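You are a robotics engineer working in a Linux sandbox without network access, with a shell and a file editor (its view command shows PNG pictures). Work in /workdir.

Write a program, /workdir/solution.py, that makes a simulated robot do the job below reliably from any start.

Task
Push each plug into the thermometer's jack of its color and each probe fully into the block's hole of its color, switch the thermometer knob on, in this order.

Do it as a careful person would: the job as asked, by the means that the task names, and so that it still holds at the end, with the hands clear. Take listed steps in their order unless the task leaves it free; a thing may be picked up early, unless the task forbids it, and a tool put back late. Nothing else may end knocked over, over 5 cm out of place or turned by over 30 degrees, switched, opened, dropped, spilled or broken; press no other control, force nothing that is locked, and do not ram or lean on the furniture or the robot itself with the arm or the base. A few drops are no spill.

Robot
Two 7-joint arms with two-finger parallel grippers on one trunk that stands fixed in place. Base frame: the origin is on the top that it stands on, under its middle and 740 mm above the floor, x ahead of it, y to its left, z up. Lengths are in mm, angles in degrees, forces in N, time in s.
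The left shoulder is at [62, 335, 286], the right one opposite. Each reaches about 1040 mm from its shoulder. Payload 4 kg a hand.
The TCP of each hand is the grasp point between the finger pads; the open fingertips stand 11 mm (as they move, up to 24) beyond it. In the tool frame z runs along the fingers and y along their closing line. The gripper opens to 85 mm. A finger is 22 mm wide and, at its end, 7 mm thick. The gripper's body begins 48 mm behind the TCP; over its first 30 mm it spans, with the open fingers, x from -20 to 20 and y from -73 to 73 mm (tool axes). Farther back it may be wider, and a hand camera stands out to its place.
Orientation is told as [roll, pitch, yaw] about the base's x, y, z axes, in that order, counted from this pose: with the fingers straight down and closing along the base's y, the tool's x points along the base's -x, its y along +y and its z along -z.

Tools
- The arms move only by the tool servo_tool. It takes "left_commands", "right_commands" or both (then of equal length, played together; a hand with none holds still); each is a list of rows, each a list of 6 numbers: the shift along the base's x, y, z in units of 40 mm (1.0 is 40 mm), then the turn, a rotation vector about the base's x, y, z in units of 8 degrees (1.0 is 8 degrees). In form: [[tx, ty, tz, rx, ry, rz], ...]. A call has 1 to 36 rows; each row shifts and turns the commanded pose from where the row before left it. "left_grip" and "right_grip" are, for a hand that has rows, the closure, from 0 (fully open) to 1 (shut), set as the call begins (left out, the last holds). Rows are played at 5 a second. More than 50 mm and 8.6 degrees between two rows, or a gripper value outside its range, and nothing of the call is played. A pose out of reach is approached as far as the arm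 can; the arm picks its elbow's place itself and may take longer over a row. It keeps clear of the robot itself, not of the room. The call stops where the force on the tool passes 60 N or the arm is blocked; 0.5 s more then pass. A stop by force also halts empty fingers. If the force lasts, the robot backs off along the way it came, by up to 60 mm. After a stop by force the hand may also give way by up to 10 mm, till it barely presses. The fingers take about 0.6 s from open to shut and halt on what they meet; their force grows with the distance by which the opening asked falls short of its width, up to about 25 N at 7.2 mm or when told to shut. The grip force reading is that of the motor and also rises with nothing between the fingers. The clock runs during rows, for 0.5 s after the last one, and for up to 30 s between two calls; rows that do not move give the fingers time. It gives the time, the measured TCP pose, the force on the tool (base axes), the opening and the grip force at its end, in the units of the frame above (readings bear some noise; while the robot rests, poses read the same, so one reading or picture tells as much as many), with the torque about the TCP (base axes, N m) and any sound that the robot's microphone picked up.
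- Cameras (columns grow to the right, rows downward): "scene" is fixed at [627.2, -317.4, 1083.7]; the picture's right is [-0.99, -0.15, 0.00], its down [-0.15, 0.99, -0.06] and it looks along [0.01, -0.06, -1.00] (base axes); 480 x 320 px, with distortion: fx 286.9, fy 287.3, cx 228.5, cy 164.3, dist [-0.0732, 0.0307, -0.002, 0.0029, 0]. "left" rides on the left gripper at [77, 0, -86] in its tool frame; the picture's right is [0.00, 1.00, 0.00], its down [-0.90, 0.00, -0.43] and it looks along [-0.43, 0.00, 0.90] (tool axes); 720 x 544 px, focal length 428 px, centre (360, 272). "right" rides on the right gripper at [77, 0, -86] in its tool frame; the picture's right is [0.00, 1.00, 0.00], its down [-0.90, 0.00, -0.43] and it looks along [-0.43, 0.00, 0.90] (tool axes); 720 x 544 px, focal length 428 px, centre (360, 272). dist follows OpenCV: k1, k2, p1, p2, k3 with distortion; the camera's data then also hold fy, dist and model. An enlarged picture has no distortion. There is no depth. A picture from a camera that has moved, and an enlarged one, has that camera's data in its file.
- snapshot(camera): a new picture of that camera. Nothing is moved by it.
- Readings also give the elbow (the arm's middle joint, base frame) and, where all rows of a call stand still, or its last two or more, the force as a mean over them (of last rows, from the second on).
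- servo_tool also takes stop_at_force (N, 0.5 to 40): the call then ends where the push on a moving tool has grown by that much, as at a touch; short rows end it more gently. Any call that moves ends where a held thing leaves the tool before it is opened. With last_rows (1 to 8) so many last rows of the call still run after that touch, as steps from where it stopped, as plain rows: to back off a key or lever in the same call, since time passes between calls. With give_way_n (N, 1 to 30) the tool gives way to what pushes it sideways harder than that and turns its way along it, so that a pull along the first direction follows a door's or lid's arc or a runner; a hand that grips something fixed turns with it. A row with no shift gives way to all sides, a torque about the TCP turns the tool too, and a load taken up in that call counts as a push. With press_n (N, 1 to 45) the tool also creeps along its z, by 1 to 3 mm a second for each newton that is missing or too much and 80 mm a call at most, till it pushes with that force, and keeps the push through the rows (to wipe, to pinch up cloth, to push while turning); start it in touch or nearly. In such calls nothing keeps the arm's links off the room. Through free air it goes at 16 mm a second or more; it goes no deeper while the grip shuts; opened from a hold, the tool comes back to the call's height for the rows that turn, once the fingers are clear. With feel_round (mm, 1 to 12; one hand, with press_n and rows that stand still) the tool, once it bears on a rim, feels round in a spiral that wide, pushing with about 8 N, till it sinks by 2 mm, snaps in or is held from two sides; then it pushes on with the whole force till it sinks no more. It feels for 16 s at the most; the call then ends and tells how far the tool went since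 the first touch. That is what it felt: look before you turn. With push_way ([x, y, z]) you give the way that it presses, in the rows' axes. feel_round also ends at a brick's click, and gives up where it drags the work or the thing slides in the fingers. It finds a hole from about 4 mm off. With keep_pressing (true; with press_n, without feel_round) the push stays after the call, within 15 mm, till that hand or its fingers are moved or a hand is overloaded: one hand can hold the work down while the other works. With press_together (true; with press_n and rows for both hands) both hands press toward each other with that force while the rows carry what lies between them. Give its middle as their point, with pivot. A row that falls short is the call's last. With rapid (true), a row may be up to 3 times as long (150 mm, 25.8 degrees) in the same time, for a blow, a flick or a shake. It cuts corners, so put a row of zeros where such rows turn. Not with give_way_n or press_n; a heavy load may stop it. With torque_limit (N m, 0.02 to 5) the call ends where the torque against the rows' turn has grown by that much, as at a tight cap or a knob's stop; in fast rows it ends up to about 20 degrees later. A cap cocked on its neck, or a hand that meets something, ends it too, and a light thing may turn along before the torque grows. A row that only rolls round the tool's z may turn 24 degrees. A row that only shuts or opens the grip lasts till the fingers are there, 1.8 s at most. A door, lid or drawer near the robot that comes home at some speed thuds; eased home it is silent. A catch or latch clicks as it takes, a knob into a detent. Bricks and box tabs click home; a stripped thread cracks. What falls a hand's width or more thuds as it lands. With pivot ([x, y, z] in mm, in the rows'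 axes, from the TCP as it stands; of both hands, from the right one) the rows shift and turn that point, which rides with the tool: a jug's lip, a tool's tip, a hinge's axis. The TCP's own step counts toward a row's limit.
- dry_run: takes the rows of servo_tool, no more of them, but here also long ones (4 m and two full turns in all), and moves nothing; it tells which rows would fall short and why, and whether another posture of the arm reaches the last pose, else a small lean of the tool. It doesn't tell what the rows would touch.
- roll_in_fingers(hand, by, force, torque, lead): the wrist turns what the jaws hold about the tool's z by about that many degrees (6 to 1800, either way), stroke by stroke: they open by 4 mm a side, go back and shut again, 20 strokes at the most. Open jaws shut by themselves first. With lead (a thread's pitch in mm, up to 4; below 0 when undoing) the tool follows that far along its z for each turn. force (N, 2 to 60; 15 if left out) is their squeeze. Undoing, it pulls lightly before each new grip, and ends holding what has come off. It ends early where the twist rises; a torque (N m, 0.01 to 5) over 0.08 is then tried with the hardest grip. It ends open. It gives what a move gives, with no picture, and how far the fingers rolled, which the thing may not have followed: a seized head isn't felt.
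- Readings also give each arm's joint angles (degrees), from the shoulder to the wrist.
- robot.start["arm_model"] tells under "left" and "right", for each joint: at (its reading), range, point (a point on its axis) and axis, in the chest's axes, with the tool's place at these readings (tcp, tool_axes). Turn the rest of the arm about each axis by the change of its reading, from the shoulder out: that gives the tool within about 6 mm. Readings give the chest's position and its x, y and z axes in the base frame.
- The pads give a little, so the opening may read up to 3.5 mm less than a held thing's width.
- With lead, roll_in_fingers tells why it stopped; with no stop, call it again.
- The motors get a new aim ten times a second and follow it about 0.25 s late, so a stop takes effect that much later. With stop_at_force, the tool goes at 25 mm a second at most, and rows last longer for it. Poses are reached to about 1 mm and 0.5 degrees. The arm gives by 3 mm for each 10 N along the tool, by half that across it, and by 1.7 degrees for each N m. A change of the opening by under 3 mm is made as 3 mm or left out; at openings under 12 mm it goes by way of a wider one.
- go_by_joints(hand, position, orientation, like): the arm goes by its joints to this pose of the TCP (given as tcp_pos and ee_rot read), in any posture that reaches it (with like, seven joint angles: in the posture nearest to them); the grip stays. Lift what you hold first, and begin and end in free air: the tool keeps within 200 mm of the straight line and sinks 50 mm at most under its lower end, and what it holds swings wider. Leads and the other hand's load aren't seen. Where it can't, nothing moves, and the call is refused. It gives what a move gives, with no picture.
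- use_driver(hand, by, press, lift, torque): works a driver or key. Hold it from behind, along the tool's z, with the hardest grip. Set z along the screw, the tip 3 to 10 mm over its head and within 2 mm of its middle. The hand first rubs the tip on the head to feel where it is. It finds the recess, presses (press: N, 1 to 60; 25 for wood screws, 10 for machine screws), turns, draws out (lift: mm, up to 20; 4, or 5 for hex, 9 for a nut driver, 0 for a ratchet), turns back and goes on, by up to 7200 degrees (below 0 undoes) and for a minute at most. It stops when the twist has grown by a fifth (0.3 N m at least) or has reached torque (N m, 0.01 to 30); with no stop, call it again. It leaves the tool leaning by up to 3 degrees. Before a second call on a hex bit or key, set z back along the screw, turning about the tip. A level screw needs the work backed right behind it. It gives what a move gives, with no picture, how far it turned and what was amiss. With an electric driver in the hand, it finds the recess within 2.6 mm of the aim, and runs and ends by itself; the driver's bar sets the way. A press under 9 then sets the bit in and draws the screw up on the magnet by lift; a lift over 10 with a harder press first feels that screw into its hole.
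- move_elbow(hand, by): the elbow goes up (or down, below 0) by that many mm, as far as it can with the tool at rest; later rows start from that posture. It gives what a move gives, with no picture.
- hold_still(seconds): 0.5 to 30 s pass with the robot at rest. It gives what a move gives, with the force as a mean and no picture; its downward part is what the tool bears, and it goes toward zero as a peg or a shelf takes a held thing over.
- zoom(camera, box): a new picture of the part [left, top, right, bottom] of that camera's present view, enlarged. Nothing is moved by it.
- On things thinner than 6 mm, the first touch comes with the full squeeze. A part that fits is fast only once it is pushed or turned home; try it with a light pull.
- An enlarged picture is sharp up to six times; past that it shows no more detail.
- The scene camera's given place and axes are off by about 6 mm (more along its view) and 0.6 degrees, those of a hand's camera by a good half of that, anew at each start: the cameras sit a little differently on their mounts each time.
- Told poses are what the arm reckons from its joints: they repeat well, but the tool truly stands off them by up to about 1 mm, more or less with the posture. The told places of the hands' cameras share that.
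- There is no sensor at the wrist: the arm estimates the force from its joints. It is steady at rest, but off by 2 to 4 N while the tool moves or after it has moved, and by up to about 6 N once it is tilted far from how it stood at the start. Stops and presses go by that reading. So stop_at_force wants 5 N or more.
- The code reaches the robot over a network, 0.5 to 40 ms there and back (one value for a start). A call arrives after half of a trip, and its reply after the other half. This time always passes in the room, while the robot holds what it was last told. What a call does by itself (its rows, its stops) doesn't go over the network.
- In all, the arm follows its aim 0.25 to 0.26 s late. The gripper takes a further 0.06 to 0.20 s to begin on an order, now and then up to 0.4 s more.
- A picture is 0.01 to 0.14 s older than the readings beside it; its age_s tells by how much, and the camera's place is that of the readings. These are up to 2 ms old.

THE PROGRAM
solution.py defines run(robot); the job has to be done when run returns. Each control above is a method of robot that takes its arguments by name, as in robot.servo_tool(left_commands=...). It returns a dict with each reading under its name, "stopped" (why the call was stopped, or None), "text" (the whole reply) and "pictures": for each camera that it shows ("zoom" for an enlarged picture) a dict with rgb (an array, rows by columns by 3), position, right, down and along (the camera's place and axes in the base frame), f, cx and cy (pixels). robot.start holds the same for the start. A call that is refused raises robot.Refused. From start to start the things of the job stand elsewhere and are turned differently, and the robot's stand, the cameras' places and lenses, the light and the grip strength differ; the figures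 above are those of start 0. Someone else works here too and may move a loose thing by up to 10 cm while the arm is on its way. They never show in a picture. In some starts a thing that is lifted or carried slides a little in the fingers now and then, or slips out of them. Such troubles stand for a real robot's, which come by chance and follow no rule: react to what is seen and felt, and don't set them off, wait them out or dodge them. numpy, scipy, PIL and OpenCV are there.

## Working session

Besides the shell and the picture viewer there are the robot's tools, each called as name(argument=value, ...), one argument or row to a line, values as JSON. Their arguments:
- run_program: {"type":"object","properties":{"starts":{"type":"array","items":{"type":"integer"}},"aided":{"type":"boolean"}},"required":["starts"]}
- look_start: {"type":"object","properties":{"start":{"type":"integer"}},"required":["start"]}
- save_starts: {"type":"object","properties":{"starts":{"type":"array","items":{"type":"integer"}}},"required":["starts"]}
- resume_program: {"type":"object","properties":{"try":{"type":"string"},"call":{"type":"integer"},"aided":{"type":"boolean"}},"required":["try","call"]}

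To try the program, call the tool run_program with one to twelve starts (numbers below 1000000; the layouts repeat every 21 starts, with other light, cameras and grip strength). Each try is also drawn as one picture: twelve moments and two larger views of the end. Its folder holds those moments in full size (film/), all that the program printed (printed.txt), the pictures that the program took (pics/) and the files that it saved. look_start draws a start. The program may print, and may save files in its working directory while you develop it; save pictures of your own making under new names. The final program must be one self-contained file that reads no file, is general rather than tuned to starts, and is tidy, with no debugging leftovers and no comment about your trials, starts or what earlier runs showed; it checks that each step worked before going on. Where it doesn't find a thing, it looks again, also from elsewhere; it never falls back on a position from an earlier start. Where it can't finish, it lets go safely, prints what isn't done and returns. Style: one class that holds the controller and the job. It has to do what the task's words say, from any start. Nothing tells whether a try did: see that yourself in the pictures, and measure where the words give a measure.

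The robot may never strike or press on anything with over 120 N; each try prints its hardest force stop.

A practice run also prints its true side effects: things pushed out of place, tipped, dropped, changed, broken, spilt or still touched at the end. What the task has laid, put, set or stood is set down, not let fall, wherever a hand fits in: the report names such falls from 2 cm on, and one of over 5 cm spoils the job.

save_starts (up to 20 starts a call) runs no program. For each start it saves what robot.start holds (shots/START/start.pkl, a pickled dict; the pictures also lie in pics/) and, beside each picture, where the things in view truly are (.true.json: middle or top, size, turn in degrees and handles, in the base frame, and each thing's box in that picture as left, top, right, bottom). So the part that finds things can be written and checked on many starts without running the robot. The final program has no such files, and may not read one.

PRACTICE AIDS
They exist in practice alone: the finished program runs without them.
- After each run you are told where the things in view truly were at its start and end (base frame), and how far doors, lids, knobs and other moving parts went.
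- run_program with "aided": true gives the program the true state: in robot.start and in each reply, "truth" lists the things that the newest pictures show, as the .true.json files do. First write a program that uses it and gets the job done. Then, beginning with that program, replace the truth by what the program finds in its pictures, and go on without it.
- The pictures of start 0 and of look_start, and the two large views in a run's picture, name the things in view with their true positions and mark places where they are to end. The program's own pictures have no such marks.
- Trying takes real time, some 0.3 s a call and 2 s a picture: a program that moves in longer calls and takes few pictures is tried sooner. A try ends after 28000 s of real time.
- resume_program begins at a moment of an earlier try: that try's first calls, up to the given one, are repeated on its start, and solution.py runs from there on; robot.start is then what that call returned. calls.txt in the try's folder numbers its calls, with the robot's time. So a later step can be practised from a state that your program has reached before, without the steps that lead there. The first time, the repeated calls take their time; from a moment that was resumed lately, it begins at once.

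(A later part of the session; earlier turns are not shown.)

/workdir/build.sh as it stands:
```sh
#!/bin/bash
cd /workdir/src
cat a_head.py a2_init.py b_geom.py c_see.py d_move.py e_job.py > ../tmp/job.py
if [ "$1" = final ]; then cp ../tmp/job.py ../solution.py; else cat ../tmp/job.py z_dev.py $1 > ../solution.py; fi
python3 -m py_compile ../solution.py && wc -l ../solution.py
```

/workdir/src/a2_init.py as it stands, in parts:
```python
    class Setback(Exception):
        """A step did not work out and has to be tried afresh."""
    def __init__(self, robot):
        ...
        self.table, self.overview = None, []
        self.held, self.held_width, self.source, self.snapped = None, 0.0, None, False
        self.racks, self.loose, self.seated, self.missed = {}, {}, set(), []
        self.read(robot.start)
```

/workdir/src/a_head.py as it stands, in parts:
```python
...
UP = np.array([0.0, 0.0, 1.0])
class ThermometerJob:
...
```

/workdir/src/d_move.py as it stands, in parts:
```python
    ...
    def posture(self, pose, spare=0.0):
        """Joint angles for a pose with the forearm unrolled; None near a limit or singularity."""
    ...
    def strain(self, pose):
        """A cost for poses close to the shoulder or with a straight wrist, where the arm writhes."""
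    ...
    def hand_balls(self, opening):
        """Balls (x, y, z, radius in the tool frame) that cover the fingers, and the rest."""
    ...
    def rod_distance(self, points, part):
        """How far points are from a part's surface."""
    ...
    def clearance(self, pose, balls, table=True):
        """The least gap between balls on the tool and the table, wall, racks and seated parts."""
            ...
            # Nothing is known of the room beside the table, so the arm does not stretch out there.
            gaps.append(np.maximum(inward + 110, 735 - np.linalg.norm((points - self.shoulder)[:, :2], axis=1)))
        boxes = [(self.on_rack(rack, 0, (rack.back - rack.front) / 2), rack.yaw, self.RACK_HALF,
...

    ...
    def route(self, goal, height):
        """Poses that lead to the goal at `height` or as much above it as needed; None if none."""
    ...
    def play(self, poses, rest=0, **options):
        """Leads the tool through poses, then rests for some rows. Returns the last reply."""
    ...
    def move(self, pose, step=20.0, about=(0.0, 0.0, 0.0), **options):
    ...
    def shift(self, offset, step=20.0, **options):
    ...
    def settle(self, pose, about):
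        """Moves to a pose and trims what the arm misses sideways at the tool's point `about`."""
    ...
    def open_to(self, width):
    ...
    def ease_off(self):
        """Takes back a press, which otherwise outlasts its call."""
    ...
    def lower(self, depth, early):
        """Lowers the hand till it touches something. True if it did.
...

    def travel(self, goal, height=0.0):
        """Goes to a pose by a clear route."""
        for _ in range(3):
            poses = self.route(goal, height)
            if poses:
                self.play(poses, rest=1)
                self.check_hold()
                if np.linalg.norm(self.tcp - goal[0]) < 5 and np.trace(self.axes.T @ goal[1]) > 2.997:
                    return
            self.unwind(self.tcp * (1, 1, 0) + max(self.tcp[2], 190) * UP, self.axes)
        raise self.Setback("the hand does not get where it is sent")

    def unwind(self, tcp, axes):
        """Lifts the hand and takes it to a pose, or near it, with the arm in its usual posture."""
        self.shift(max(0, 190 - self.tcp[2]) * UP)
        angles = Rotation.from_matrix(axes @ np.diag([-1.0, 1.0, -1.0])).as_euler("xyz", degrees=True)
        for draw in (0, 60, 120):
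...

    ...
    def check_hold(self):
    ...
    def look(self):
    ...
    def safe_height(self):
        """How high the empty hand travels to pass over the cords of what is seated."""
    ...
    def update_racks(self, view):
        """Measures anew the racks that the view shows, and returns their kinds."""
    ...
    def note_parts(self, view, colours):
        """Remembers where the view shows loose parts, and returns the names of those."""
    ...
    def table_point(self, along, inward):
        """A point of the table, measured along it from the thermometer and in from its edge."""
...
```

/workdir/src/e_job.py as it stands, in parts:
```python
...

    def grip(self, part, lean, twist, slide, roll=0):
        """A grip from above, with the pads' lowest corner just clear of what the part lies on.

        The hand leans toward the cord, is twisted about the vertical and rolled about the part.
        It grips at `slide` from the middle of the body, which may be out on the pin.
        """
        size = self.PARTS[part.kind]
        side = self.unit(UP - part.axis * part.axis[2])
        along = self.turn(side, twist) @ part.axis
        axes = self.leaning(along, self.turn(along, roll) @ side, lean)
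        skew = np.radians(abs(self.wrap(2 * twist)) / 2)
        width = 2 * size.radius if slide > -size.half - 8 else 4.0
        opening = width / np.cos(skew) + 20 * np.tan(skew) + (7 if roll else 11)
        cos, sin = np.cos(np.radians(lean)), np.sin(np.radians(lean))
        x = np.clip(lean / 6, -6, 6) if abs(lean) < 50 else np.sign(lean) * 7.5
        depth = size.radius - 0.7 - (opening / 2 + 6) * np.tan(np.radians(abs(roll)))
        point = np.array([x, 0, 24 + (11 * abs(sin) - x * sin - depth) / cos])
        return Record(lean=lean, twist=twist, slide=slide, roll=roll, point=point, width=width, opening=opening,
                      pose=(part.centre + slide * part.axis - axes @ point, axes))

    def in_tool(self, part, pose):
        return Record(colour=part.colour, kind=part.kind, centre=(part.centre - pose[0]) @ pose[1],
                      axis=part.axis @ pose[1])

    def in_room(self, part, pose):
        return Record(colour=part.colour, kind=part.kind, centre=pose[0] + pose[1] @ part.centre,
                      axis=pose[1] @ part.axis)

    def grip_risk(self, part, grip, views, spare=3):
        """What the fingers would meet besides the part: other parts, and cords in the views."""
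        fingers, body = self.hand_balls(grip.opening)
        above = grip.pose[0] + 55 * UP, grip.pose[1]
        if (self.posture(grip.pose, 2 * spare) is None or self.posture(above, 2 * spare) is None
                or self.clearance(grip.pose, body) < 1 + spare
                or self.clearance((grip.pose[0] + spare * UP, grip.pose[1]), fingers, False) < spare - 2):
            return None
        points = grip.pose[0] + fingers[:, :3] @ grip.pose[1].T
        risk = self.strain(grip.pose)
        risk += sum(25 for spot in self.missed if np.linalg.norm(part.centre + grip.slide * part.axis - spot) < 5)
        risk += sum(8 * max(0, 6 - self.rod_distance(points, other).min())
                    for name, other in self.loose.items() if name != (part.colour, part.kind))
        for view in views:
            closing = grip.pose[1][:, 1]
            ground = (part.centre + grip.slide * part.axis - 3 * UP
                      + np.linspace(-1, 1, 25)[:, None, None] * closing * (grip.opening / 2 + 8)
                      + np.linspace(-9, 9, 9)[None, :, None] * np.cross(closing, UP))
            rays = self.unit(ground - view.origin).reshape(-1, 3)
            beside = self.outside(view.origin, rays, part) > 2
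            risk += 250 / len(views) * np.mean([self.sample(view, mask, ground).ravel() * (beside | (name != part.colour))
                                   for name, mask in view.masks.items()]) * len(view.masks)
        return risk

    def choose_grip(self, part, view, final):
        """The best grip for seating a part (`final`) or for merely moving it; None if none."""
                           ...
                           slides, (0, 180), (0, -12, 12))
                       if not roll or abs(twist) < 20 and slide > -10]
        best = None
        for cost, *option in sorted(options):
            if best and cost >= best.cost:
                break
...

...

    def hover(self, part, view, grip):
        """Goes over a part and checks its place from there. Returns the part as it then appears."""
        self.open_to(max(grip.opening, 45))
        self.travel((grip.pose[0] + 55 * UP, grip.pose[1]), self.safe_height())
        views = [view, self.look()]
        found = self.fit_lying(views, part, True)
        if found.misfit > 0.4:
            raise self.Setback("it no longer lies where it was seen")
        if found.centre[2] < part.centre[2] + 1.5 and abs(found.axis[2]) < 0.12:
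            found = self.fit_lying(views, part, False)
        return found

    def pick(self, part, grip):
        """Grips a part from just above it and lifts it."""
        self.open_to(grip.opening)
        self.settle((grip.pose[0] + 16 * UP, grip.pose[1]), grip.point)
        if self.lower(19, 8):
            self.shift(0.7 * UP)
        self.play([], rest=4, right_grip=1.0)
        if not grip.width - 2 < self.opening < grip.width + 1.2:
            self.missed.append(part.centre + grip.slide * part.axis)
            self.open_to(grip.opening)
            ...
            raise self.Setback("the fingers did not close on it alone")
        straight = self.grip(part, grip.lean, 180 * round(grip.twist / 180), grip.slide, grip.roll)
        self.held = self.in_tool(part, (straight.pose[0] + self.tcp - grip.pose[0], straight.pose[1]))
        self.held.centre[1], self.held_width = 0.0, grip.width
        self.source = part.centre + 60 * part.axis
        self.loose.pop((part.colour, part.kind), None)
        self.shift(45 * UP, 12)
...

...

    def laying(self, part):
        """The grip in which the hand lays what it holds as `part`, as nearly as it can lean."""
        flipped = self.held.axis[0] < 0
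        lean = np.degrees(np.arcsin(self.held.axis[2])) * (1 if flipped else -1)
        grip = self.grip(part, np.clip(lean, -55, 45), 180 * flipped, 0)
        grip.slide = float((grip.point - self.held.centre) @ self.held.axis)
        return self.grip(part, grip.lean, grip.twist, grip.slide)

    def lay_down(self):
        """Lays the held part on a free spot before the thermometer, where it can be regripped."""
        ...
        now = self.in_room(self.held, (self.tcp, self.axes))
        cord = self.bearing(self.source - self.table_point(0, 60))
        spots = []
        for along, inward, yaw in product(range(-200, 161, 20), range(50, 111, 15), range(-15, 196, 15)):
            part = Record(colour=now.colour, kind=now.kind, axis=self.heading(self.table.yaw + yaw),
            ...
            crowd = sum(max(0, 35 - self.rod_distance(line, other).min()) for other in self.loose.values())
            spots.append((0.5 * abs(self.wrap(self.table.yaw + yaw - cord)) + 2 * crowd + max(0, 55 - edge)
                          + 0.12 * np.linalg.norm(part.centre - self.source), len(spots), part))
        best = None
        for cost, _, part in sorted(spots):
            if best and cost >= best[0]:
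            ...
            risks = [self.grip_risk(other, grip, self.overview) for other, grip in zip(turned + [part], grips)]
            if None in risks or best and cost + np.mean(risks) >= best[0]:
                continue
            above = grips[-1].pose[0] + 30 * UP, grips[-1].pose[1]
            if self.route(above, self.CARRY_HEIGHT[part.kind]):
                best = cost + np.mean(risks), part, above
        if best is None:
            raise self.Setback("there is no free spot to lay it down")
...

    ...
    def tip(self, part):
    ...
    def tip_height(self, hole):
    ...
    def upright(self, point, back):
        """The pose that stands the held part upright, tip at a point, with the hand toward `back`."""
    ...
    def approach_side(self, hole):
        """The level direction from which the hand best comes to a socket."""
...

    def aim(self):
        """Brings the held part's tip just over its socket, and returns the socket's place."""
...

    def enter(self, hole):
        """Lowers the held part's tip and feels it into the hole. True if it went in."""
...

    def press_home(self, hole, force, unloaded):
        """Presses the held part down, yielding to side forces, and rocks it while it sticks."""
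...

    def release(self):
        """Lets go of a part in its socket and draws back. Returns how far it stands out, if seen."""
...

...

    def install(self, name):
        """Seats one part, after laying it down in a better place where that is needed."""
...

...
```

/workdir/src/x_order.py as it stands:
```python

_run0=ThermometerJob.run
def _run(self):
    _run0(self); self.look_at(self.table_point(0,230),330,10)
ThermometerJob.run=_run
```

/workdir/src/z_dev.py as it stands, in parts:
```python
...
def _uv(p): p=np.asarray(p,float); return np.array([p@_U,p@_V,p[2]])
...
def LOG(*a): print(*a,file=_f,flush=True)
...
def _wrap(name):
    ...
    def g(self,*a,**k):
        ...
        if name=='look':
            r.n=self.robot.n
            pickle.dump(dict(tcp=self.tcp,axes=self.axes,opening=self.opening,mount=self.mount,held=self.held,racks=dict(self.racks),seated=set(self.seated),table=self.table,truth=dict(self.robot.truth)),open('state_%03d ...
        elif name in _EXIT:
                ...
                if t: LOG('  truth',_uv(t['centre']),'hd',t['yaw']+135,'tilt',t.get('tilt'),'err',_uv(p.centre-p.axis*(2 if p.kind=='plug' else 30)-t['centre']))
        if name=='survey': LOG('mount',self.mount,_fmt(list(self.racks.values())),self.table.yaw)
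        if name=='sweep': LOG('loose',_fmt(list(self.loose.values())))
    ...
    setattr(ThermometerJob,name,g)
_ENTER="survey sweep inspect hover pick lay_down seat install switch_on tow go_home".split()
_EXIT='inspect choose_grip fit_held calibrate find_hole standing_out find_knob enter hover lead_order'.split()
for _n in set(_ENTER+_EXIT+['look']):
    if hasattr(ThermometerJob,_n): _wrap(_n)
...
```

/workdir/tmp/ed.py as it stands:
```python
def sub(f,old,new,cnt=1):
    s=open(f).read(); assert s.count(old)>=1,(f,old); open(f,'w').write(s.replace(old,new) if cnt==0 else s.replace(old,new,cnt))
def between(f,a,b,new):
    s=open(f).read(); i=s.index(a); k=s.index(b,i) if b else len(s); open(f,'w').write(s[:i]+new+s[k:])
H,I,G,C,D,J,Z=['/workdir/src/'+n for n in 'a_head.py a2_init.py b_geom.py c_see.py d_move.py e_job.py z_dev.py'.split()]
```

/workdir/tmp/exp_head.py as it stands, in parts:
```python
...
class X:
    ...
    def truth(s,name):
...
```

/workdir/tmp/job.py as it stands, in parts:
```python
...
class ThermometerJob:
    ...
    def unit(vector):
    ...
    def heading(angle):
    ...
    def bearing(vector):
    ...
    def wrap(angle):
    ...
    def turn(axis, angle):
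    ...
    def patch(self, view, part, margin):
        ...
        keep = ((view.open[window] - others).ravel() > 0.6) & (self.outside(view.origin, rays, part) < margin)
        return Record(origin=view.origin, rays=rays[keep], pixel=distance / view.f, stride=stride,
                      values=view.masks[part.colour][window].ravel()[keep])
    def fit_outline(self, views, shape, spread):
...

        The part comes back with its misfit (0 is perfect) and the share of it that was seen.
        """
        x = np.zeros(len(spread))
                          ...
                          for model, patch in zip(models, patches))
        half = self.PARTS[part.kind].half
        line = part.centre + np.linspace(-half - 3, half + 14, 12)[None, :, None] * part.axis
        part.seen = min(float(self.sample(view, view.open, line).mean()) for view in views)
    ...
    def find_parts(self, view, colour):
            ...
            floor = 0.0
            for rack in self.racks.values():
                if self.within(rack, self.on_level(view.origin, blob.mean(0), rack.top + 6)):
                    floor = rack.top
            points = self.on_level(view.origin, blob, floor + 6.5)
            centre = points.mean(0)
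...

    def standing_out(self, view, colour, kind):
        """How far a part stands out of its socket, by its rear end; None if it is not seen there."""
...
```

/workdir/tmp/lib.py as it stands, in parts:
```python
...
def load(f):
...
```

```bash
cd /workdir && cp -r src tmp/src_016 && cat > tmp/e5.py <<'E'
from ed import *
# A keep-out
sub(D,"735 - np.linalg","850 - np.linalg")
# travel: retry before unwinding
between(D,"    def travel(self","    def unwind(self",'''    def travel(self, goal, height=0.0):
        """Goes to a pose by a clear route."""
        for _ in range(5):
            poses = self.route(goal, height)
            if poses:
                stopped = self.play(poses, rest=1)["stopped"] or ""
                self.check_hold()
                if np.linalg.norm(self.tcp - goal[0]) < 5 and np.trace(self.axes.T @ goal[1]) > 2.997:
                    return
                # A tug of the cord reads as if the part had left the fingers.
                if "left the tool" in stopped:
                    continue
            self.unwind(self.tcp * (1, 1, 0) + max(self.tcp[2], 190) * UP, self.axes)
        raise self.Setback("the hand does not get where it is sent")

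''')
# I own discs out of the patch, missing share
sub(C,'''        return Record(origin=view.origin, rays=rays[keep]''','''        for rack in self.racks.values():
            keep &= np.linalg.norm(self.on_level(view.origin, rays, rack.top) - self.socket(rack, part.colour),
                                   axis=1) > self.DISC_RADIUS + 1
        return Record(origin=view.origin, rays=rays[keep]''')
sub(C,'''        The part comes back with its misfit (0 is perfect) and the share of it that was seen.
''','''        The part comes back with its misfit (0 is perfect), the share of it that was in view and
        the share of it in which its colour was missing.
''')
sub(C,'''        half = self.PARTS[part.kind].half
        line''','''        part.missing = max(float(model @ (1 - patch.values) + 1) / (model.sum() + 1)
                           for model, patch in zip(models, patches))
        half = self.PARTS[part.kind].half
        line''')
between(C,"    def standing_out(self","",'''    def standing_out(self, sightings, colour, kind):
        """How far a part stands out of its socket, by its rear end in (view, rack) pairs.

        None if it is not seen there.
        """
        size = self.PARTS[kind]
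        steps = np.mgrid[-2.8:3:0.7, -2.8:3:0.7, -2:size.pin + 1:0.5].reshape(3, -1).T
        scores = -0.003 * np.sum(steps[:, :2] ** 2, 1)
        for view, rack in sightings:
            end = self.socket(rack, colour) + (2 * size.half - 1.5) * UP
            across = self.unit(np.cross(UP, view.origin - end))
            arc = np.radians(np.r_[-145:146:10])
            spokes = np.outer(np.cos(arc), np.cross(across, UP)) + np.outer(np.sin(arc), across)
            inner = np.vstack([end + (size.radius - 0.9) * spokes] + [
                end + rise * UP + side * width * across for side in (-1, 1) for rise, width in ((7, 2.2), (9, 1.8))])
            outer = inner + 1.6 * np.vstack([spokes, -across, -across, across, across])
            inner, outer = inner + steps[:, None], outer + steps[:, None]
            edge = np.linalg.norm(self.sample(view, view.rgb, inner) - self.sample(view, view.rgb, outer), axis=2)
            inside, around = (self.sample(view, view.masks[colour], points) for points in (inner, outer))
            scores += (inside * (np.minimum(edge / 5, 1) + 1 - around)).mean(1) / 2 / len(sightings)
        return float(steps[scores.argmax(), 2]) if scores.max() > 0.28 else None

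    def cord_near(self, view, colour, hole):
        """Whether another lead's cord shows where a part in this hole would pinch it."""
        grid = self.plane_grid(hole + 1.5 * UP, 9, 0.5)
        near = np.linalg.norm(grid - hole, axis=2) < 8.5
        others = sum(mask for name, mask in view.masks.items() if name != colour) * view.open
        return np.sum(self.sample(view, others, grid)[near] > 0.7) > 30

''')
# G grips
between(J,"    def grip(self","    def in_tool(",'''    def grip(self, part, lean, twist, slide, roll=0):
        """A grip from above, with the pads' lowest corner just clear of what the part lies on.

        The hand leans toward the cord, is twisted about the vertical and rolled about the part.
        It grips at `slide` from the middle of the body, which may be out on the pin. Twisted by
        a right angle, it grips the body's two ends above the pin, which needs no room beside it.
        """
        size = self.PARTS[part.kind]
        side = self.unit(UP - part.axis * part.axis[2])
        along = self.turn(side, twist) @ part.axis
        axes = self.leaning(along, self.turn(along, roll) @ side, lean)
        if abs(twist) == 90:
            square, width, leeway, opening = twist, 2 * size.half, 7.0, 2 * size.half + 14
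            point = np.array([-5 * np.sign(lean), 0, self.finger_reach(width) + 0.55 * size.radius])
        else:
            square, width, leeway = 180 * round(twist / 180), 2 * size.radius if slide > -size.half - 8 else 4.0, 1.2
            skew = np.radians(abs(twist - square))
            opening = width / np.cos(skew) + 20 * np.tan(skew) + (7 if roll else 11)
            cos, sin = np.cos(np.radians(lean)), np.sin(np.radians(lean))
            x = np.clip(lean / 6, -6, 6) if abs(lean) < 50 else np.sign(lean) * 7.5
            depth = size.radius - 0.7 - (opening / 2 + 6) * np.tan(np.radians(abs(roll)))
            point = np.array([x, 0, 24 + (11 * abs(sin) - x * sin - depth) / cos])
        return Record(lean=lean, twist=twist, square=square, slide=slide, roll=roll, point=point, width=width,
                      leeway=leeway, opening=opening, pose=(part.centre + slide * part.axis - axes @ point, axes))

''')
between(J,"    def grip_risk(self","    def choose_grip(",'''    def grip_risk(self, part, grip, views, spare=3):
        """What the fingers would meet besides the part: other parts, and cords in the views."""
        fingers, body = self.hand_balls(grip.opening)
        above = grip.pose[0] + 55 * UP, grip.pose[1]
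        if self.posture(grip.pose, 2 * spare) is None or self.posture(above, 2 * spare) is None:
            return None
        grip.room = min(self.clearance(grip.pose, body) - 1,
                        self.clearance((grip.pose[0] + spare * UP, grip.pose[1]), fingers, False) + 2)
        if grip.room < spare:
            return None
        spot, closing = part.centre + grip.slide * part.axis, grip.pose[1][:, 1]
        ground = (spot - 3 * UP + np.linspace(-1, 1, 25)[:, None, None] * closing * (grip.opening / 2 + 8)
                  + np.linspace(-9, 9, 9)[None, :, None] * np.cross(closing, UP))
        risk = self.strain(grip.pose) + sum(25 for miss in self.missed if np.linalg.norm(spot - miss) < 5)
        risk += sum(10 * max(0, 4 - self.rod_distance(ground.reshape(-1, 3), other).min())
                    for name, other in self.loose.items() if name != (part.colour, part.kind))
        for view in views:
            beside = self.outside(view.origin, self.unit(ground - view.origin).reshape(-1, 3), part) > 2
            risk += 250 / len(views) * sum(np.mean(self.sample(view, mask, ground).ravel() * (beside | (name != part.colour)))
                                           for name, mask in view.masks.items())
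        return risk

''')
sub(J,'''                       if not roll or abs(twist) < 20 and slide > -10]
''','''                       if not roll or abs(twist) < 20 and slide > -10]
            options += [(55 + abs(lean) * 0.2, lean, twist, 0, 0)
                        for lean, twist in product((0, -12, 12, -25, 25), (-90, 90))]
''')
between(J,"    def hover(self","    def pick(",'''    def hover(self, part, view, grip):
        """Goes over a part and checks its place from there. Returns the part as it then appears."""
        self.open_to(max(grip.opening, 45))
        self.travel((grip.pose[0] + 55 * UP, grip.pose[1]), self.safe_height())
        views = [view, self.look()]
        flat, guesses = self.fit_lying(views, part, False), [part]
        if flat.misfit > 0.3:
            ray = (view.origin - part.centre) / (view.origin - part.centre)[2]
            guesses += [Record(colour=part.colour, kind=part.kind, centre=part.centre + rise * ray,
                               axis=self.unit(self.heading(self.bearing(part.axis)) + slope * UP))
                        for rise, slope in product((-15, 0, 15, 30, 50), (-0.6, 0, 0.6))]
        size = self.PARTS[part.kind]
        raised = [fit for fit in (self.fit_lying(views, guess, True) for guess in guesses)
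                  if fit.centre[2] > size.radius + size.half * abs(fit.axis[2]) - 2 and fit.misfit < flat.misfit - 0.04]
        found = min([flat] + raised, key=lambda fit: fit.misfit)
        if found.missing > 0.45:
            raise self.Setback("it no longer lies where it was seen")
        return found

''')
sub(J,"grip.width + 1.2:","grip.width + grip.leeway:")
sub(J,"180 * round(grip.twist / 180), grip.slide","grip.square, grip.slide")
sub(J,'''        self.source = part.centre + 60 * part.axis
''','''        self.source, self.upward = part, self.axes[2]
''')
sub(I,"        self.held, self.held_width, self.source, self.snapped = None, 0.0, None, False\n","        self.held, self.held_width, self.source, self.upward, self.snapped = None, 0.0, None, None, False\n")
between(J,"    def laying(self","    def lay_down(",'''    def laying(self, part):
        """The grip in which the hand lays what it holds as `part`, leaning as it did to take it."""
        side = self.unit(np.cross(self.held.axis, self.upward))
        axes = (np.stack([part.axis, np.cross(part.axis, UP), UP], 1)
                @ np.stack([self.held.axis, side, np.cross(side, self.held.axis)]))
        return Record(pose=(part.centre - axes @ self.held.centre, axes), opening=self.held_width + 14,
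                      slide=float((20 * UP - self.held.centre) @ self.held.axis))

''')
sub(J,"        cord = self.bearing(self.source - self.table_point(0, 60))\n","        source = self.source.centre + 60 * self.source.axis\n        cord = self.bearing(source - self.table_point(0, 60))\n")
sub(J,"range(-200, 161, 20), range(50, 111, 15)","range(-200, 181, 20), range(50, 111, 10)")
sub(J,'''            spots.append((0.5 * abs(self.wrap(self.table.yaw + yaw - cord)) + 2 * crowd + max(0, 55 - edge)
                          + 0.12 * np.linalg.norm(part.centre - self.source), len(spots), part))
''','''            spots.append((0.5 * abs(self.wrap(self.table.yaw + yaw - cord)) + 2 * crowd + max(0, 55 - edge)
                          + 0.12 * np.linalg.norm(part.centre - source)
                          + max(0, 50 - np.linalg.norm(part.centre - self.source.centre)), len(spots), part))
''')
sub(J,'''            if None in risks or best and cost + np.mean(risks) >= best[0]:
                continue
            above = grips[-1].pose[0] + 30 * UP, grips[-1].pose[1]
            if self.route(above, self.CARRY_HEIGHT[part.kind]):
                best = cost + np.mean(risks), part, above
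''','''            if None in risks:
                continue
            cost += np.mean(risks) + 3 * max(0, 12 - min(grip.room for grip in grips[:3]))
            above = grips[-1].pose[0] + 30 * UP, grips[-1].pose[1]
            if (best is None or cost < best[0]) and self.route(above, self.CARRY_HEIGHT[part.kind]):
                best = cost, part, above
''')
# aim
between(J,"    def aim(self","    def enter(",'''    def touch_top(self, hole, back, sides):
        """Feels for the rack's top beside a hole, and corrects the held part's place by it.

        What a picture leaves open is the distance, so the part is shifted along the line of sight.
        """
        heights = []
        for side in sides:
            self.move(self.upright(hole + 11 * UP + 6.5 * side * np.cross(UP, back), back), about=self.tip(self.held))
            unloaded = self.force[2]
            if not self.lower(26, 5):
                raise self.Setback("its tip does not meet the socket")
            heights.append(self.tip_height(hole) + 0.15 * (self.force[2] - unloaded))
            self.shift(5 * UP)
        sight = self.unit(self.tip(self.held) - self.CAMERA)
        self.held.centre = self.held.centre - sight * min(heights) / (self.axes @ sight)[2]

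    def brush(self, hole, back, radius):
        """Pushes cords away from a hole with the held part's tip, in a spiral just over the top."""
        tcp, axes = self.upright(hole + 0.8 * UP, back)
        self.settle((tcp, axes), self.tip(self.held))
        turns = np.linspace(0, 3, 46)
        spiral = np.minimum(turns / 2, 1)[:, None] * radius * self.heading(self.bearing(back) + 360 * turns)
        self.play([(tcp + offset, axes) for offset in spiral])
        self.shift(15 * UP)

    def aim(self, brushing):
        """Brings the held part's tip just over its socket, and returns the socket's place.

        Cords are first brushed off the socket if `brushing`, a radius, says so or one shows there.
        """
        colour, kind = self.held.colour, self.held.kind
        for farther in (0, 50):
            hole = self.socket(self.racks[kind], colour)
            back = self.approach_side(hole)
            poses = [self.upright(hole + (55 + farther / 2) * UP + distance * back, back)
                     for distance in range((90 if kind == "plug" else 145) + farther, 40, -15)]
            self.travel(next((pose for pose in poses if self.posture(pose, 10) is not None), poses[-1]),
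                        self.CARRY_HEIGHT[kind])
            first = self.look()
            if kind in self.update_racks(first):
                break
        hole, brushed = self.socket(self.racks[kind], colour), 0
        for chance in range(5, -1, -1):
            back = self.approach_side(hole)
            offset = 7 * np.cross(UP, back) + 5 * back if kind == "probe" else -4 * back
            self.travel(self.upright(hole + 24 * UP + offset, back), self.tcp[2])
            second = self.look()
            seen = self.find_hole(second, colour, hole)
            hole = hole if seen is None else seen
            before, part = self.tip(self.held), self.fit_held(first, second, hole)
            if part.misfit > 250:
                raise self.Setback("it does not sit well in the fingers")
            self.held = self.in_tool(part, second.tool)
            if chance and np.linalg.norm(np.cross(self.tip(self.held) - before, self.held.axis)) > 5:
                continue
            if not brushing and brushed < 2 and self.cord_near(second, colour, hole):
                brushing = 12 if kind == "plug" else 14 + 8 * brushed
            self.touch_top(hole, back, (1, -1) if brushing else (-1,))
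            if not (brushing and chance):
                break
            self.brush(hole, back, brushing)
            brushing, brushed = 0, brushed + 1
        self.settle(self.upright(hole + 4 * UP, back), self.tip(self.held))
        return hole

''')
between(J,"    def release(self","    def install(self",'''    def release(self, back):
        """Lets go of a part in its socket and draws back. Returns how far it stands out, if seen."""
        (colour, kind), self.held = (self.held.colour, self.held.kind), None
        self.seated.add((colour, kind))
        self.open_to(self.held_width + 13)
        self.shift(10 * UP)
        self.shift(-45 * self.axes[:, 2])
        sightings = [self.look()]
        self.update_racks(sightings[0])
        sightings = [(sightings[0], self.racks[kind])]
        end = self.seated_part(colour, kind).centre + self.PARTS[kind].half * UP
        poses = [(end + 25 * UP + distance * back, self.leaning(UP, back, lean))
                 for lean, distance in product((16, 24, 32), (110, 85))]
        self.move(next((pose for pose in poses if self.posture(pose, 6) is not None), (self.tcp, self.axes)), rest=1)
        view = self.look()
        self.update_racks(view)
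        return self.standing_out(sightings + [(view, self.racks[kind])], colour, kind)

    def finish(self, hole, unloaded):
        """Checks that the held part is home, and presses it again if not.

        Returns True with the hand clear, or False with the part in the hand, to be drawn out.
        """
        held, back = self.held, self.unit(-self.axes[:, 2] * (1, 1, 0))
        for force in (19, 23, None):
            axes, home = self.axes, self.tcp - (self.tip_height(hole) + self.PARTS[held.kind].pin) * UP
            out = self.release(back)
            print(held.colour, self.snapped, out, end="; ")
            if (out is None and self.snapped) or (out is not None and out < 1.6):
                return True
            if out is None:
                self.seated.remove((held.colour, held.kind))
                raise self.Setback("it did not stay in its socket")
            # A plug that has snapped in holds harder than the thermometer weighs.
            if force is None and self.snapped and held.kind == "plug":
                print(f"The {held.colour} plug has snapped in but may stand {out} mm proud.")
                return True
            self.move((home + (out + 10) * UP - 45 * axes[:, 2], axes))
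            self.settle((home + out * UP, axes), np.zeros(3))
            unloaded = self.force
            self.play([], rest=4, right_grip=1.0)
            self.held = held
            self.seated.remove((held.colour, held.kind))
            if force is None or self.snapped and held.kind == "probe":
                return False
            self.press_home(hole, force, unloaded)

    def draw_out(self, hole):
        """Lifts the held part out of its socket, yielding to side forces."""
        self.ease_off()
        for _ in range(12):
            rise = min(28 - self.tip_height(hole), 20)
            if rise < 3:
                break
            self.shift(rise * UP, 5, give_way_n=4)
        self.check_hold()

    def seat(self):
        """Stands the held part over its socket, pushes it home and lets go of it."""
        colour, kind = self.held.colour, self.held.kind
        self.draw_forward()
        for brushing in (0, 0, 12, 12) if kind == "plug" else (0, 16, 22, 28, 20, 28):
            hole, self.snapped, unloaded = self.aim(brushing), False, self.force
            if self.enter(hole):
                self.press_home(hole, 16, unloaded)
                out = 0 if self.snapped else self.standing_out([(self.look(), self.racks[kind])], colour, kind)
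                if out is not None and out < self.PARTS[kind].pin - 4 and self.finish(hole, unloaded):
                    return
            self.draw_out(hole)
        raise self.Setback("it does not go home")

''')
sub(J,"    def finish(self, hole, unloaded):","    def finish(self, hole):")
sub(J,"self.finish(hole, unloaded)","self.finish(hole)")
sub(J,'''    def lay_down(self):''','''    def draw_forward(self):
        """Draws a plug taken up beside the racks forward, so its cord does not ride over the block."""
        inward = (self.source.centre - self.table.front) @ self.table.inward
        if self.held.kind == "plug" and inward > 170:
            pose = self.tcp - (inward - 120) * self.table.inward, self.axes
            if self.posture(pose) is not None and self.route(pose, 0):
                self.travel(pose)

    def lay_down(self):''')
sub(Z,"survey sweep","survey sweep brush draw_out")
sub(Z,"find_hole standing_out","find_hole cord_near standing_out")
sub(Z,"        if name=='survey':","        if name=='touch_top':\n            p=self.in_room(self.held,(self.tcp,self.axes)); h=self.held; tc=self._last[0]+self._last[1]@h.centre; ax=self._last[1]@h.axis\n            t=self.robot.truth.get(p.colour+' '+p.kind)\n            if t: LOG('  touched err',_uv(tc-ax*(2 if p.kind=='plug' else 30)-t['centre']))\n        if name=='survey':")
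sub(Z,"            r.n=self.robot.n\n","            r.n=self.robot.n; self._last=r.tool\n")
sub(Z,"['look']","['look','touch_top']")
E
cd tmp && python3 e5.py && cd .. && ./build.sh x_order.py && python3 tmp/hovset.py | tail -12 | cut -c1-150 | head -11; cat > tmp/t35.py <<'E'
from rp import *
for run,n,c in (('016_start1',324,'yellow'),('016_start14',285,'red'),('016_start10',20,'purple')):
    j,v=at(run,n); j.update_racks(v); j.note_parts(v,j.COLOURS); p=j.loose[c,'probe' if n>100 else 'plug']
    g=j.choose_grip(p,v,False); print(g and (g.lean,g.twist,g.slide,g.roll,g.cost,g.room))
E
python3 tmp/t35.py
```

```text
1399 ../solution.py
19 236 blue plug true z 8.0 sl 10 fit sl 10 [-0.3 -0.8 -0.1] m 0.14 flat 0.25
3 277 blue probe true z 9.0 sl -2 fit sl -6 [-1.1  0.1  0.2] m 0.19 flat 0.18
3 588 red probe true z 11.0 sl -2 fit sl -9 [-0.8 -0.7  0.3] m 0.23 flat 0.23
3 591 red probe true z 11.0 sl -2 fit sl -10 [-0.6 -0.7  1. ] m 0.24 flat 0.25
8 43 purple plug true z 8.0 sl 10 fit sl -5 [-0.2 -0.2 -2.3] m 0.18 flat 0.16
9 199 blue plug true z 8.0 sl 9 fit sl 5 [ 0.1 -1.  -0.8] m 0.23 flat 0.30
9 238 blue plug true z 40.0 sl 0 fit sl -2 [-0.4 -0.5 -1.3] m 0.38 flat 0.38
9 246 blue plug true z 40.0 sl 0 fit sl -4 [-0.6 -0.6 -0.8] m 0.33 flat 0.32
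9 254 blue plug true z 40.0 sl 0 fit sl -3 [-0.5 -0.6  0.1] m 0.32 flat 0.31
9 262 blue plug true z 40.0 sl 0 fit sl -4 [-0.5 -0.8  0. ] m 0.30 flat 0.29
9 270 blue plug true z 40.0 sl 0 fit sl -2 [-0.4 -0.4 -1.5] m 0.39 flat 0.39
(0, -90, 0, 0, np.float32(55.0), 10.161020034980933)
None
(20, 0, 0, -12, np.float32(27.0), 5.697182900383947)
```

```bash
cd /workdir && sed -i 's/end + 25 \* UP + distance \* back/end + 38 * UP + distance * back/; s/product((16, 24, 32), (110, 85))/product((16, 24, 32), (120, 90))/' src/e_job.py && ./build.sh x_order.py && cat >> tmp/t35.py <<'E'
j,v=at('016_start14',285); j.update_racks(v); j.note_parts(v,j.COLOURS); p=j.loose['red','probe']; r=j.racks['plug']
print((p.centre-r.centre)@j.heading(r.yaw)-115)
for lean in (0,-12,12,-25,25):
  for tw in (-90,90):
    g=j.grip(p,lean,tw,0); f,b=j.hand_balls(g.opening); print(lean,tw,j.posture(g.pose,6) is not None,'%.1f %.1f'%(j.clearance(g.pose,b),j.clearance((g.pose[0]+3*UP,g.pose[1]),f,False)),end=' | ')
E
python3 tmp/t35.py | tail -2
```

```text
1399 ../solution.py
9.56745605021571
0 -90 True -1.0 1.2 | 0 90 True -1.0 1.2 | -12 -90 True -2.7 -7.3 | -12 90 False 9.2 7.2 | 12 -90 False 9.2 7.2 | 12 90 True -2.7 -7.3 | -25 -90 True -6.5 -10.3 | -25 90 False 20.0 8.8 | 25 -90 False 20.0 8.8 | 25 90 True -6.5 -10.3 | 
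```

```bash
cd /workdir/tmp && cat > e6.py <<'E'
from ed import *
sub(J,"a right angle, it grips the body's two ends above the pin, which needs no room beside it.","a right angle, it grips the body's two ends above the pin, which needs no room beside it;\n        `slide` then sets it off sideways.")
sub(J,"            point = np.array([-5 * np.sign(lean), 0, self.finger_reach(width) + 0.55 * size.radius])\n","            spot, point = part.centre, np.array([slide, 0, self.finger_reach(width) + 0.55 * size.radius])\n")
sub(J,"            point = np.array([x, 0, 24 +","            spot, point = part.centre + slide * part.axis, np.array([x, 0, 24 +")
sub(J,"leeway=leeway, opening=opening, pose=(part.centre + slide * part.axis - axes @ point, axes))","leeway=leeway, opening=opening, spot=spot, pose=(spot - axes @ point, axes))")
sub(J,"        spot, closing = part.centre + grip.slide * part.axis, grip.pose[1][:, 1]\n        ground = (spot -","        closing = grip.pose[1][:, 1]\n        ground = (grip.spot -")
sub(J,"np.linalg.norm(spot - miss)","np.linalg.norm(grip.spot - miss)")
sub(J,"self.missed.append(part.centre + grip.slide * part.axis)","self.missed.append(grip.spot)")
sub(J,"slide=float((20 * UP - self.held.centre) @ self.held.axis))","spot=part.centre + (20 * UP - self.held.centre) @ self.held.axis * part.axis)")
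sub(J,'''[(55 + abs(lean) * 0.2, lean, twist, 0, 0)
                        for lean, twist in product((0, -12, 12, -25, 25), (-90, 90))]''','''[(55 + abs(lean) * 0.2 + abs(slide), lean, twist, slide, 0)
                        for lean, twist, slide in product((0, -7, 7, -15, 15, -25, 25), (-90, 90), (0, -6, 6))]''')
E
python3 e6.py; cd ..; ./build.sh x_order.py; python3 tmp/t35.py | head -3
cat > src/x_one.py <<'E'

def _one(self):
    import pickle
    vars(self).update({k:v for k,v in pickle.loads(STATE).items() if k in('mount','racks','seated','table')})
    if HELD:
        self.held=self.in_tool(self.seated_part(*HELD),(self.tcp,self.axes)); self.held_width=2*self.PARTS[HELD[1]].radius; self.seated.discard(HELD); self.snapped=True
        self.source=self.seated_part(*HELD); self.upward=self.unit(UP*0+[-0.54,0,-0.84]); hole=self.socket(self.racks[HELD[1]],HELD[0])
    exec(CODE,globals(),locals())
ThermometerJob.run=_one
E
cat > tmp/mk.py <<'E'
# mk.py run state_n "held or None" "code": dev build that resumes with that state
import sys,pickle,os
s=pickle.load(open(f'runs/{sys.argv[1]}/state_{int(sys.argv[2]):03d}.pkl','rb')); s={k:s[k] for k in('mount','racks','seated','table')}
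os.system('./build.sh x_one.py >/dev/null'); open('solution.py','a').write(f'\nSTATE={pickle.dumps(s)!r}\nHELD={sys.argv[3]}\nCODE={sys.argv[4]!r}\n')
E
python3 tmp/mk.py 016_start4 378 "('green','probe')" "self.finish(hole); self.draw_out(hole)
self.seat.__func__.__wrapped__(self)"; sed -i 's/(0, 16, 22, 28, 20, 28)/(16, 22, 28, 20, 28)/' solution.py
```

```text
1400 ../solution.py
(0, -90, 0, 0, np.float32(55.0), 10.161020034980933)
None
(20, 0, 0, -12, np.float32(27.0), 5.697182900383947)
```

resume_program(
  try="016_start4",
  call=374,
  aided=true,
)

```text
start 4: the program ran to its end; ended at 701 s after 49 calls; force stops 0; side effects: none; picture: runs/018_start4/film.png
truly, at the start (base frame, mm): red lead middle [862.0, -489.0, 2.0]; red plug middle [794.0, -596.0, 6.0], turned -42.0 degrees; red probe middle [738.0, -591.0, 7.0], turned -42.0 degrees; yellow lead middle [809.0, -405.0, 2.0]; yellow plug middle [752.0, -518.0, 6.0], turned -36.0 degrees; yellow probe middle [698.0, -520.0, 7.0], turned -36.0 degrees; green lead middle [485.0, -105.0, 2.0]; green plug middle [436.0, -222.0, 6.0], turned -32.0 degrees; green probe middle [382.0, -227.0, 7.0], turned -32.0 degrees; blue lead middle [956.0, -502.0, 2.0]; blue plug middle [898.0, -614.0, 6.0], turned -37.0 degrees; blue probe middle [843.0, -615.0, 7.0], turned -37.0 degrees; purple lead middle [530.0, -179.0, 2.0]; purple plug middle [484.0, -297.0, 6.0], turned -31.0 degrees; purple probe middle [429.0, -304.0, 7.0], turned -31.0 degrees; thermometer knob middle [654.0, -453.0, 43.0], turned to 0.0 degrees (shut 0.0, open 90.0)
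truly, at the end (base frame, mm): red lead middle [669.0, -256.0, 101.0]; red plug middle [569.0, -297.0, 46.0], turned -52.0 degrees; red probe middle [644.0, -205.0, 70.0], turned 150.0 degrees; yellow lead middle [679.0, -413.0, 47.0]; yellow plug middle [600.0, -326.0, 46.0], turned -55.0 degrees; yellow probe middle [558.0, -496.0, 7.0], turned -109.0 degrees; green lead middle [643.0, -252.0, 95.0]; green plug middle [630.0, -354.0, 46.0], turned -33.0 degrees; green probe middle [705.0, -263.0, 70.0], turned -177.0 degrees; blue lead middle [720.0, -286.0, 103.0]; blue probe middle [735.0, -292.0, 70.0], turned -69.0 degrees; purple lead middle [617.0, -300.0, 41.0]; purple plug middle [692.0, -412.0, 46.0], turned -45.0 degrees; purple probe middle [416.0, -291.0, 7.0], turned -69.0 degrees; thermometer knob middle [652.0, -446.0, 43.0], turned to 0.0 degrees (shut 0.0, open 90.0); meat thermometer middle [611.0, -375.0, 17.0], turned -43.0 degrees
truly, parts that move: thermometer knob turns from 0 (shut) to 90 (open) degrees: 0 at the start, 0 to 0 on the way, 0 at the end
green True 4.0; green True 0.0; real 124 s
```

```bash
cd /workdir && ./build.sh x_order.py && wc -l src/*.py solution.py && cat build.sh && cat src/a_head.py src/a2_init.py src/b_geom.py
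```

```text
1400 ../solution.py
    15 src/a2_init.py
    40 src/a_head.py
    41 src/b_geom.py
   391 src/c_see.py
   323 src/d_move.py
   517 src/e_job.py
     9 src/x_one.py
     5 src/x_order.py
    68 src/z_dev.py
  1400 solution.py
  2809 total
#!/bin/bash
cd /workdir/src
cat a_head.py a2_init.py b_geom.py c_see.py d_move.py e_job.py > ../tmp/job.py
if [ "$1" = final ]; then cp ../tmp/job.py ../solution.py; else cat ../tmp/job.py z_dev.py $1 > ../solution.py; fi
python3 -m py_compile ../solution.py && wc -l ../solution.py
"""Plugs five leads into a thermometer, stands their probes in a block and switches it on.

The right arm does the work and finds everything with its hand camera. A plug or probe (a
"part") is gripped from above with the hand leaning toward its cord, so that it can be stood
upright with the hand clear of the work. A part that lies out of reach for that grip is first
fetched and laid down in front of the thermometer. Lengths are in mm and angles in degrees.
"""
from contextlib import suppress
from itertools import product
from types import SimpleNamespace as Record

import cv2
import numpy as np
from scipy.optimize import least_squares
from scipy.spatial.transform import Rotation

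UP = np.array([0.0, 0.0, 1.0])


class ThermometerJob:
    # Each colour's hue, its tolerance and its vividness, in log-chroma.
    COLOURS = {"red": (8, 26, 0.62), "yellow": (265, 32, 0.42), "green": (200, 36, 0.50),
               "blue": (132, 28, 0.40), "purple": (70, 32, 0.50)}
    # Blurred against wood, these colours pass through grey and lose so many pixels at an edge.
    THINNING = {"blue": 0.7}
    # The parts: radius and half length of the body, and length of the pin or needle.
    PARTS = {"plug": Record(radius=6.0, half=14.0, pin=14.0),
             "probe": Record(radius=7.0, half=20.0, pin=70.0)}
    # Thermometer and block: height, and reach in front of and behind the row of sockets.
    RACKS = {"plug": Record(top=34.0, front=84.0, back=20.0),
             "probe": Record(top=80.0, front=30.0, back=30.0)}
    RACK_HALF, SOCKET_STEP, DISC_RADIUS = 115.0, 42.0, 14.0
    KNOB_PLACE, KNOB_TOP = (78.0, -52.0), 53.0
    TABLE_DEPTH = 425.0
    # How far apart a lead's ends may be with its cord slack, and how high the parts are carried.
    SLACK_REACH, CARRY_HEIGHT = 270.0, {"plug": 110.0, "probe": 190.0}
    CAMERA = np.array([77.0, 0.0, -86.0])
    # A part that sticks in its socket is rocked through these tilts: away from the hand, and sideways.
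    ROCKING = ((1.5, 0), (4, 0), (7, 0), (2, 2.5), (2, -2.5), (-2, 0), (-5, 0), (1.5, 0))

    class Setback(Exception):
        """A step did not work out and has to be tried afresh."""

    def __init__(self, robot):
        self.robot = robot
        model = robot.start["arm_model"]["right"]
        joints = np.array(model["point"] + [model["tcp"]]) + robot.start["chest position"]
        self.shoulder = np.array([*joints[0, :2], joints[1, 2]])
        self.upper, self.fore, self.hand = np.linalg.norm(np.diff(joints[1::2], axis=0), axis=1)
        self.mount = np.zeros(6)
        self.table, self.overview = None, []
        self.held, self.held_width, self.source, self.upward, self.snapped = None, 0.0, None, None, False
        self.racks, self.loose, self.seated, self.missed = {}, {}, set(), []
        self.read(robot.start)

    # ------------------------------------------------------------------ geometry

    @staticmethod
    def unit(vector):
        return vector / np.linalg.norm(vector, axis=-1, keepdims=True)

    @staticmethod
    def heading(angle):
        angle = np.radians(angle)
        return np.stack([np.cos(angle), np.sin(angle), np.zeros_like(angle)], -1)

    @staticmethod
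    def bearing(vector):
        return float(np.degrees(np.arctan2(vector[1], vector[0])))

    @staticmethod
    def wrap(angle):
        return (angle + 180) % 360 - 180

    @staticmethod
    def turn(axis, angle):
        return Rotation.from_rotvec(np.radians(angle) * np.asarray(axis, float)).as_matrix()

    @staticmethod
    def angle_between(a, b):
        return float(np.degrees(np.arctan2(np.linalg.norm(np.cross(a, b)), a @ b)))

    @staticmethod
    def leaning(axis, side, lean):
        """Tool axes for a hand on `side` of a rod, leaning toward `axis`, its camera's side."""
        cos, sin = np.cos(np.radians(lean)), np.sin(np.radians(lean))
        x, z = axis * cos - side * sin, -side * cos - axis * sin
        return np.stack([x, np.cross(z, x), z], 1)

    def on_rack(self, rack, along, behind=0.0):
        """A point of a rack's top, measured from the middle of its row of sockets."""
        return rack.centre + along * self.heading(rack.yaw) + behind * self.heading(rack.yaw + 90)

    def socket(self, rack, colour):
        return self.on_rack(rack, (rack.order.index(colour) - 2) * self.SOCKET_STEP)
```

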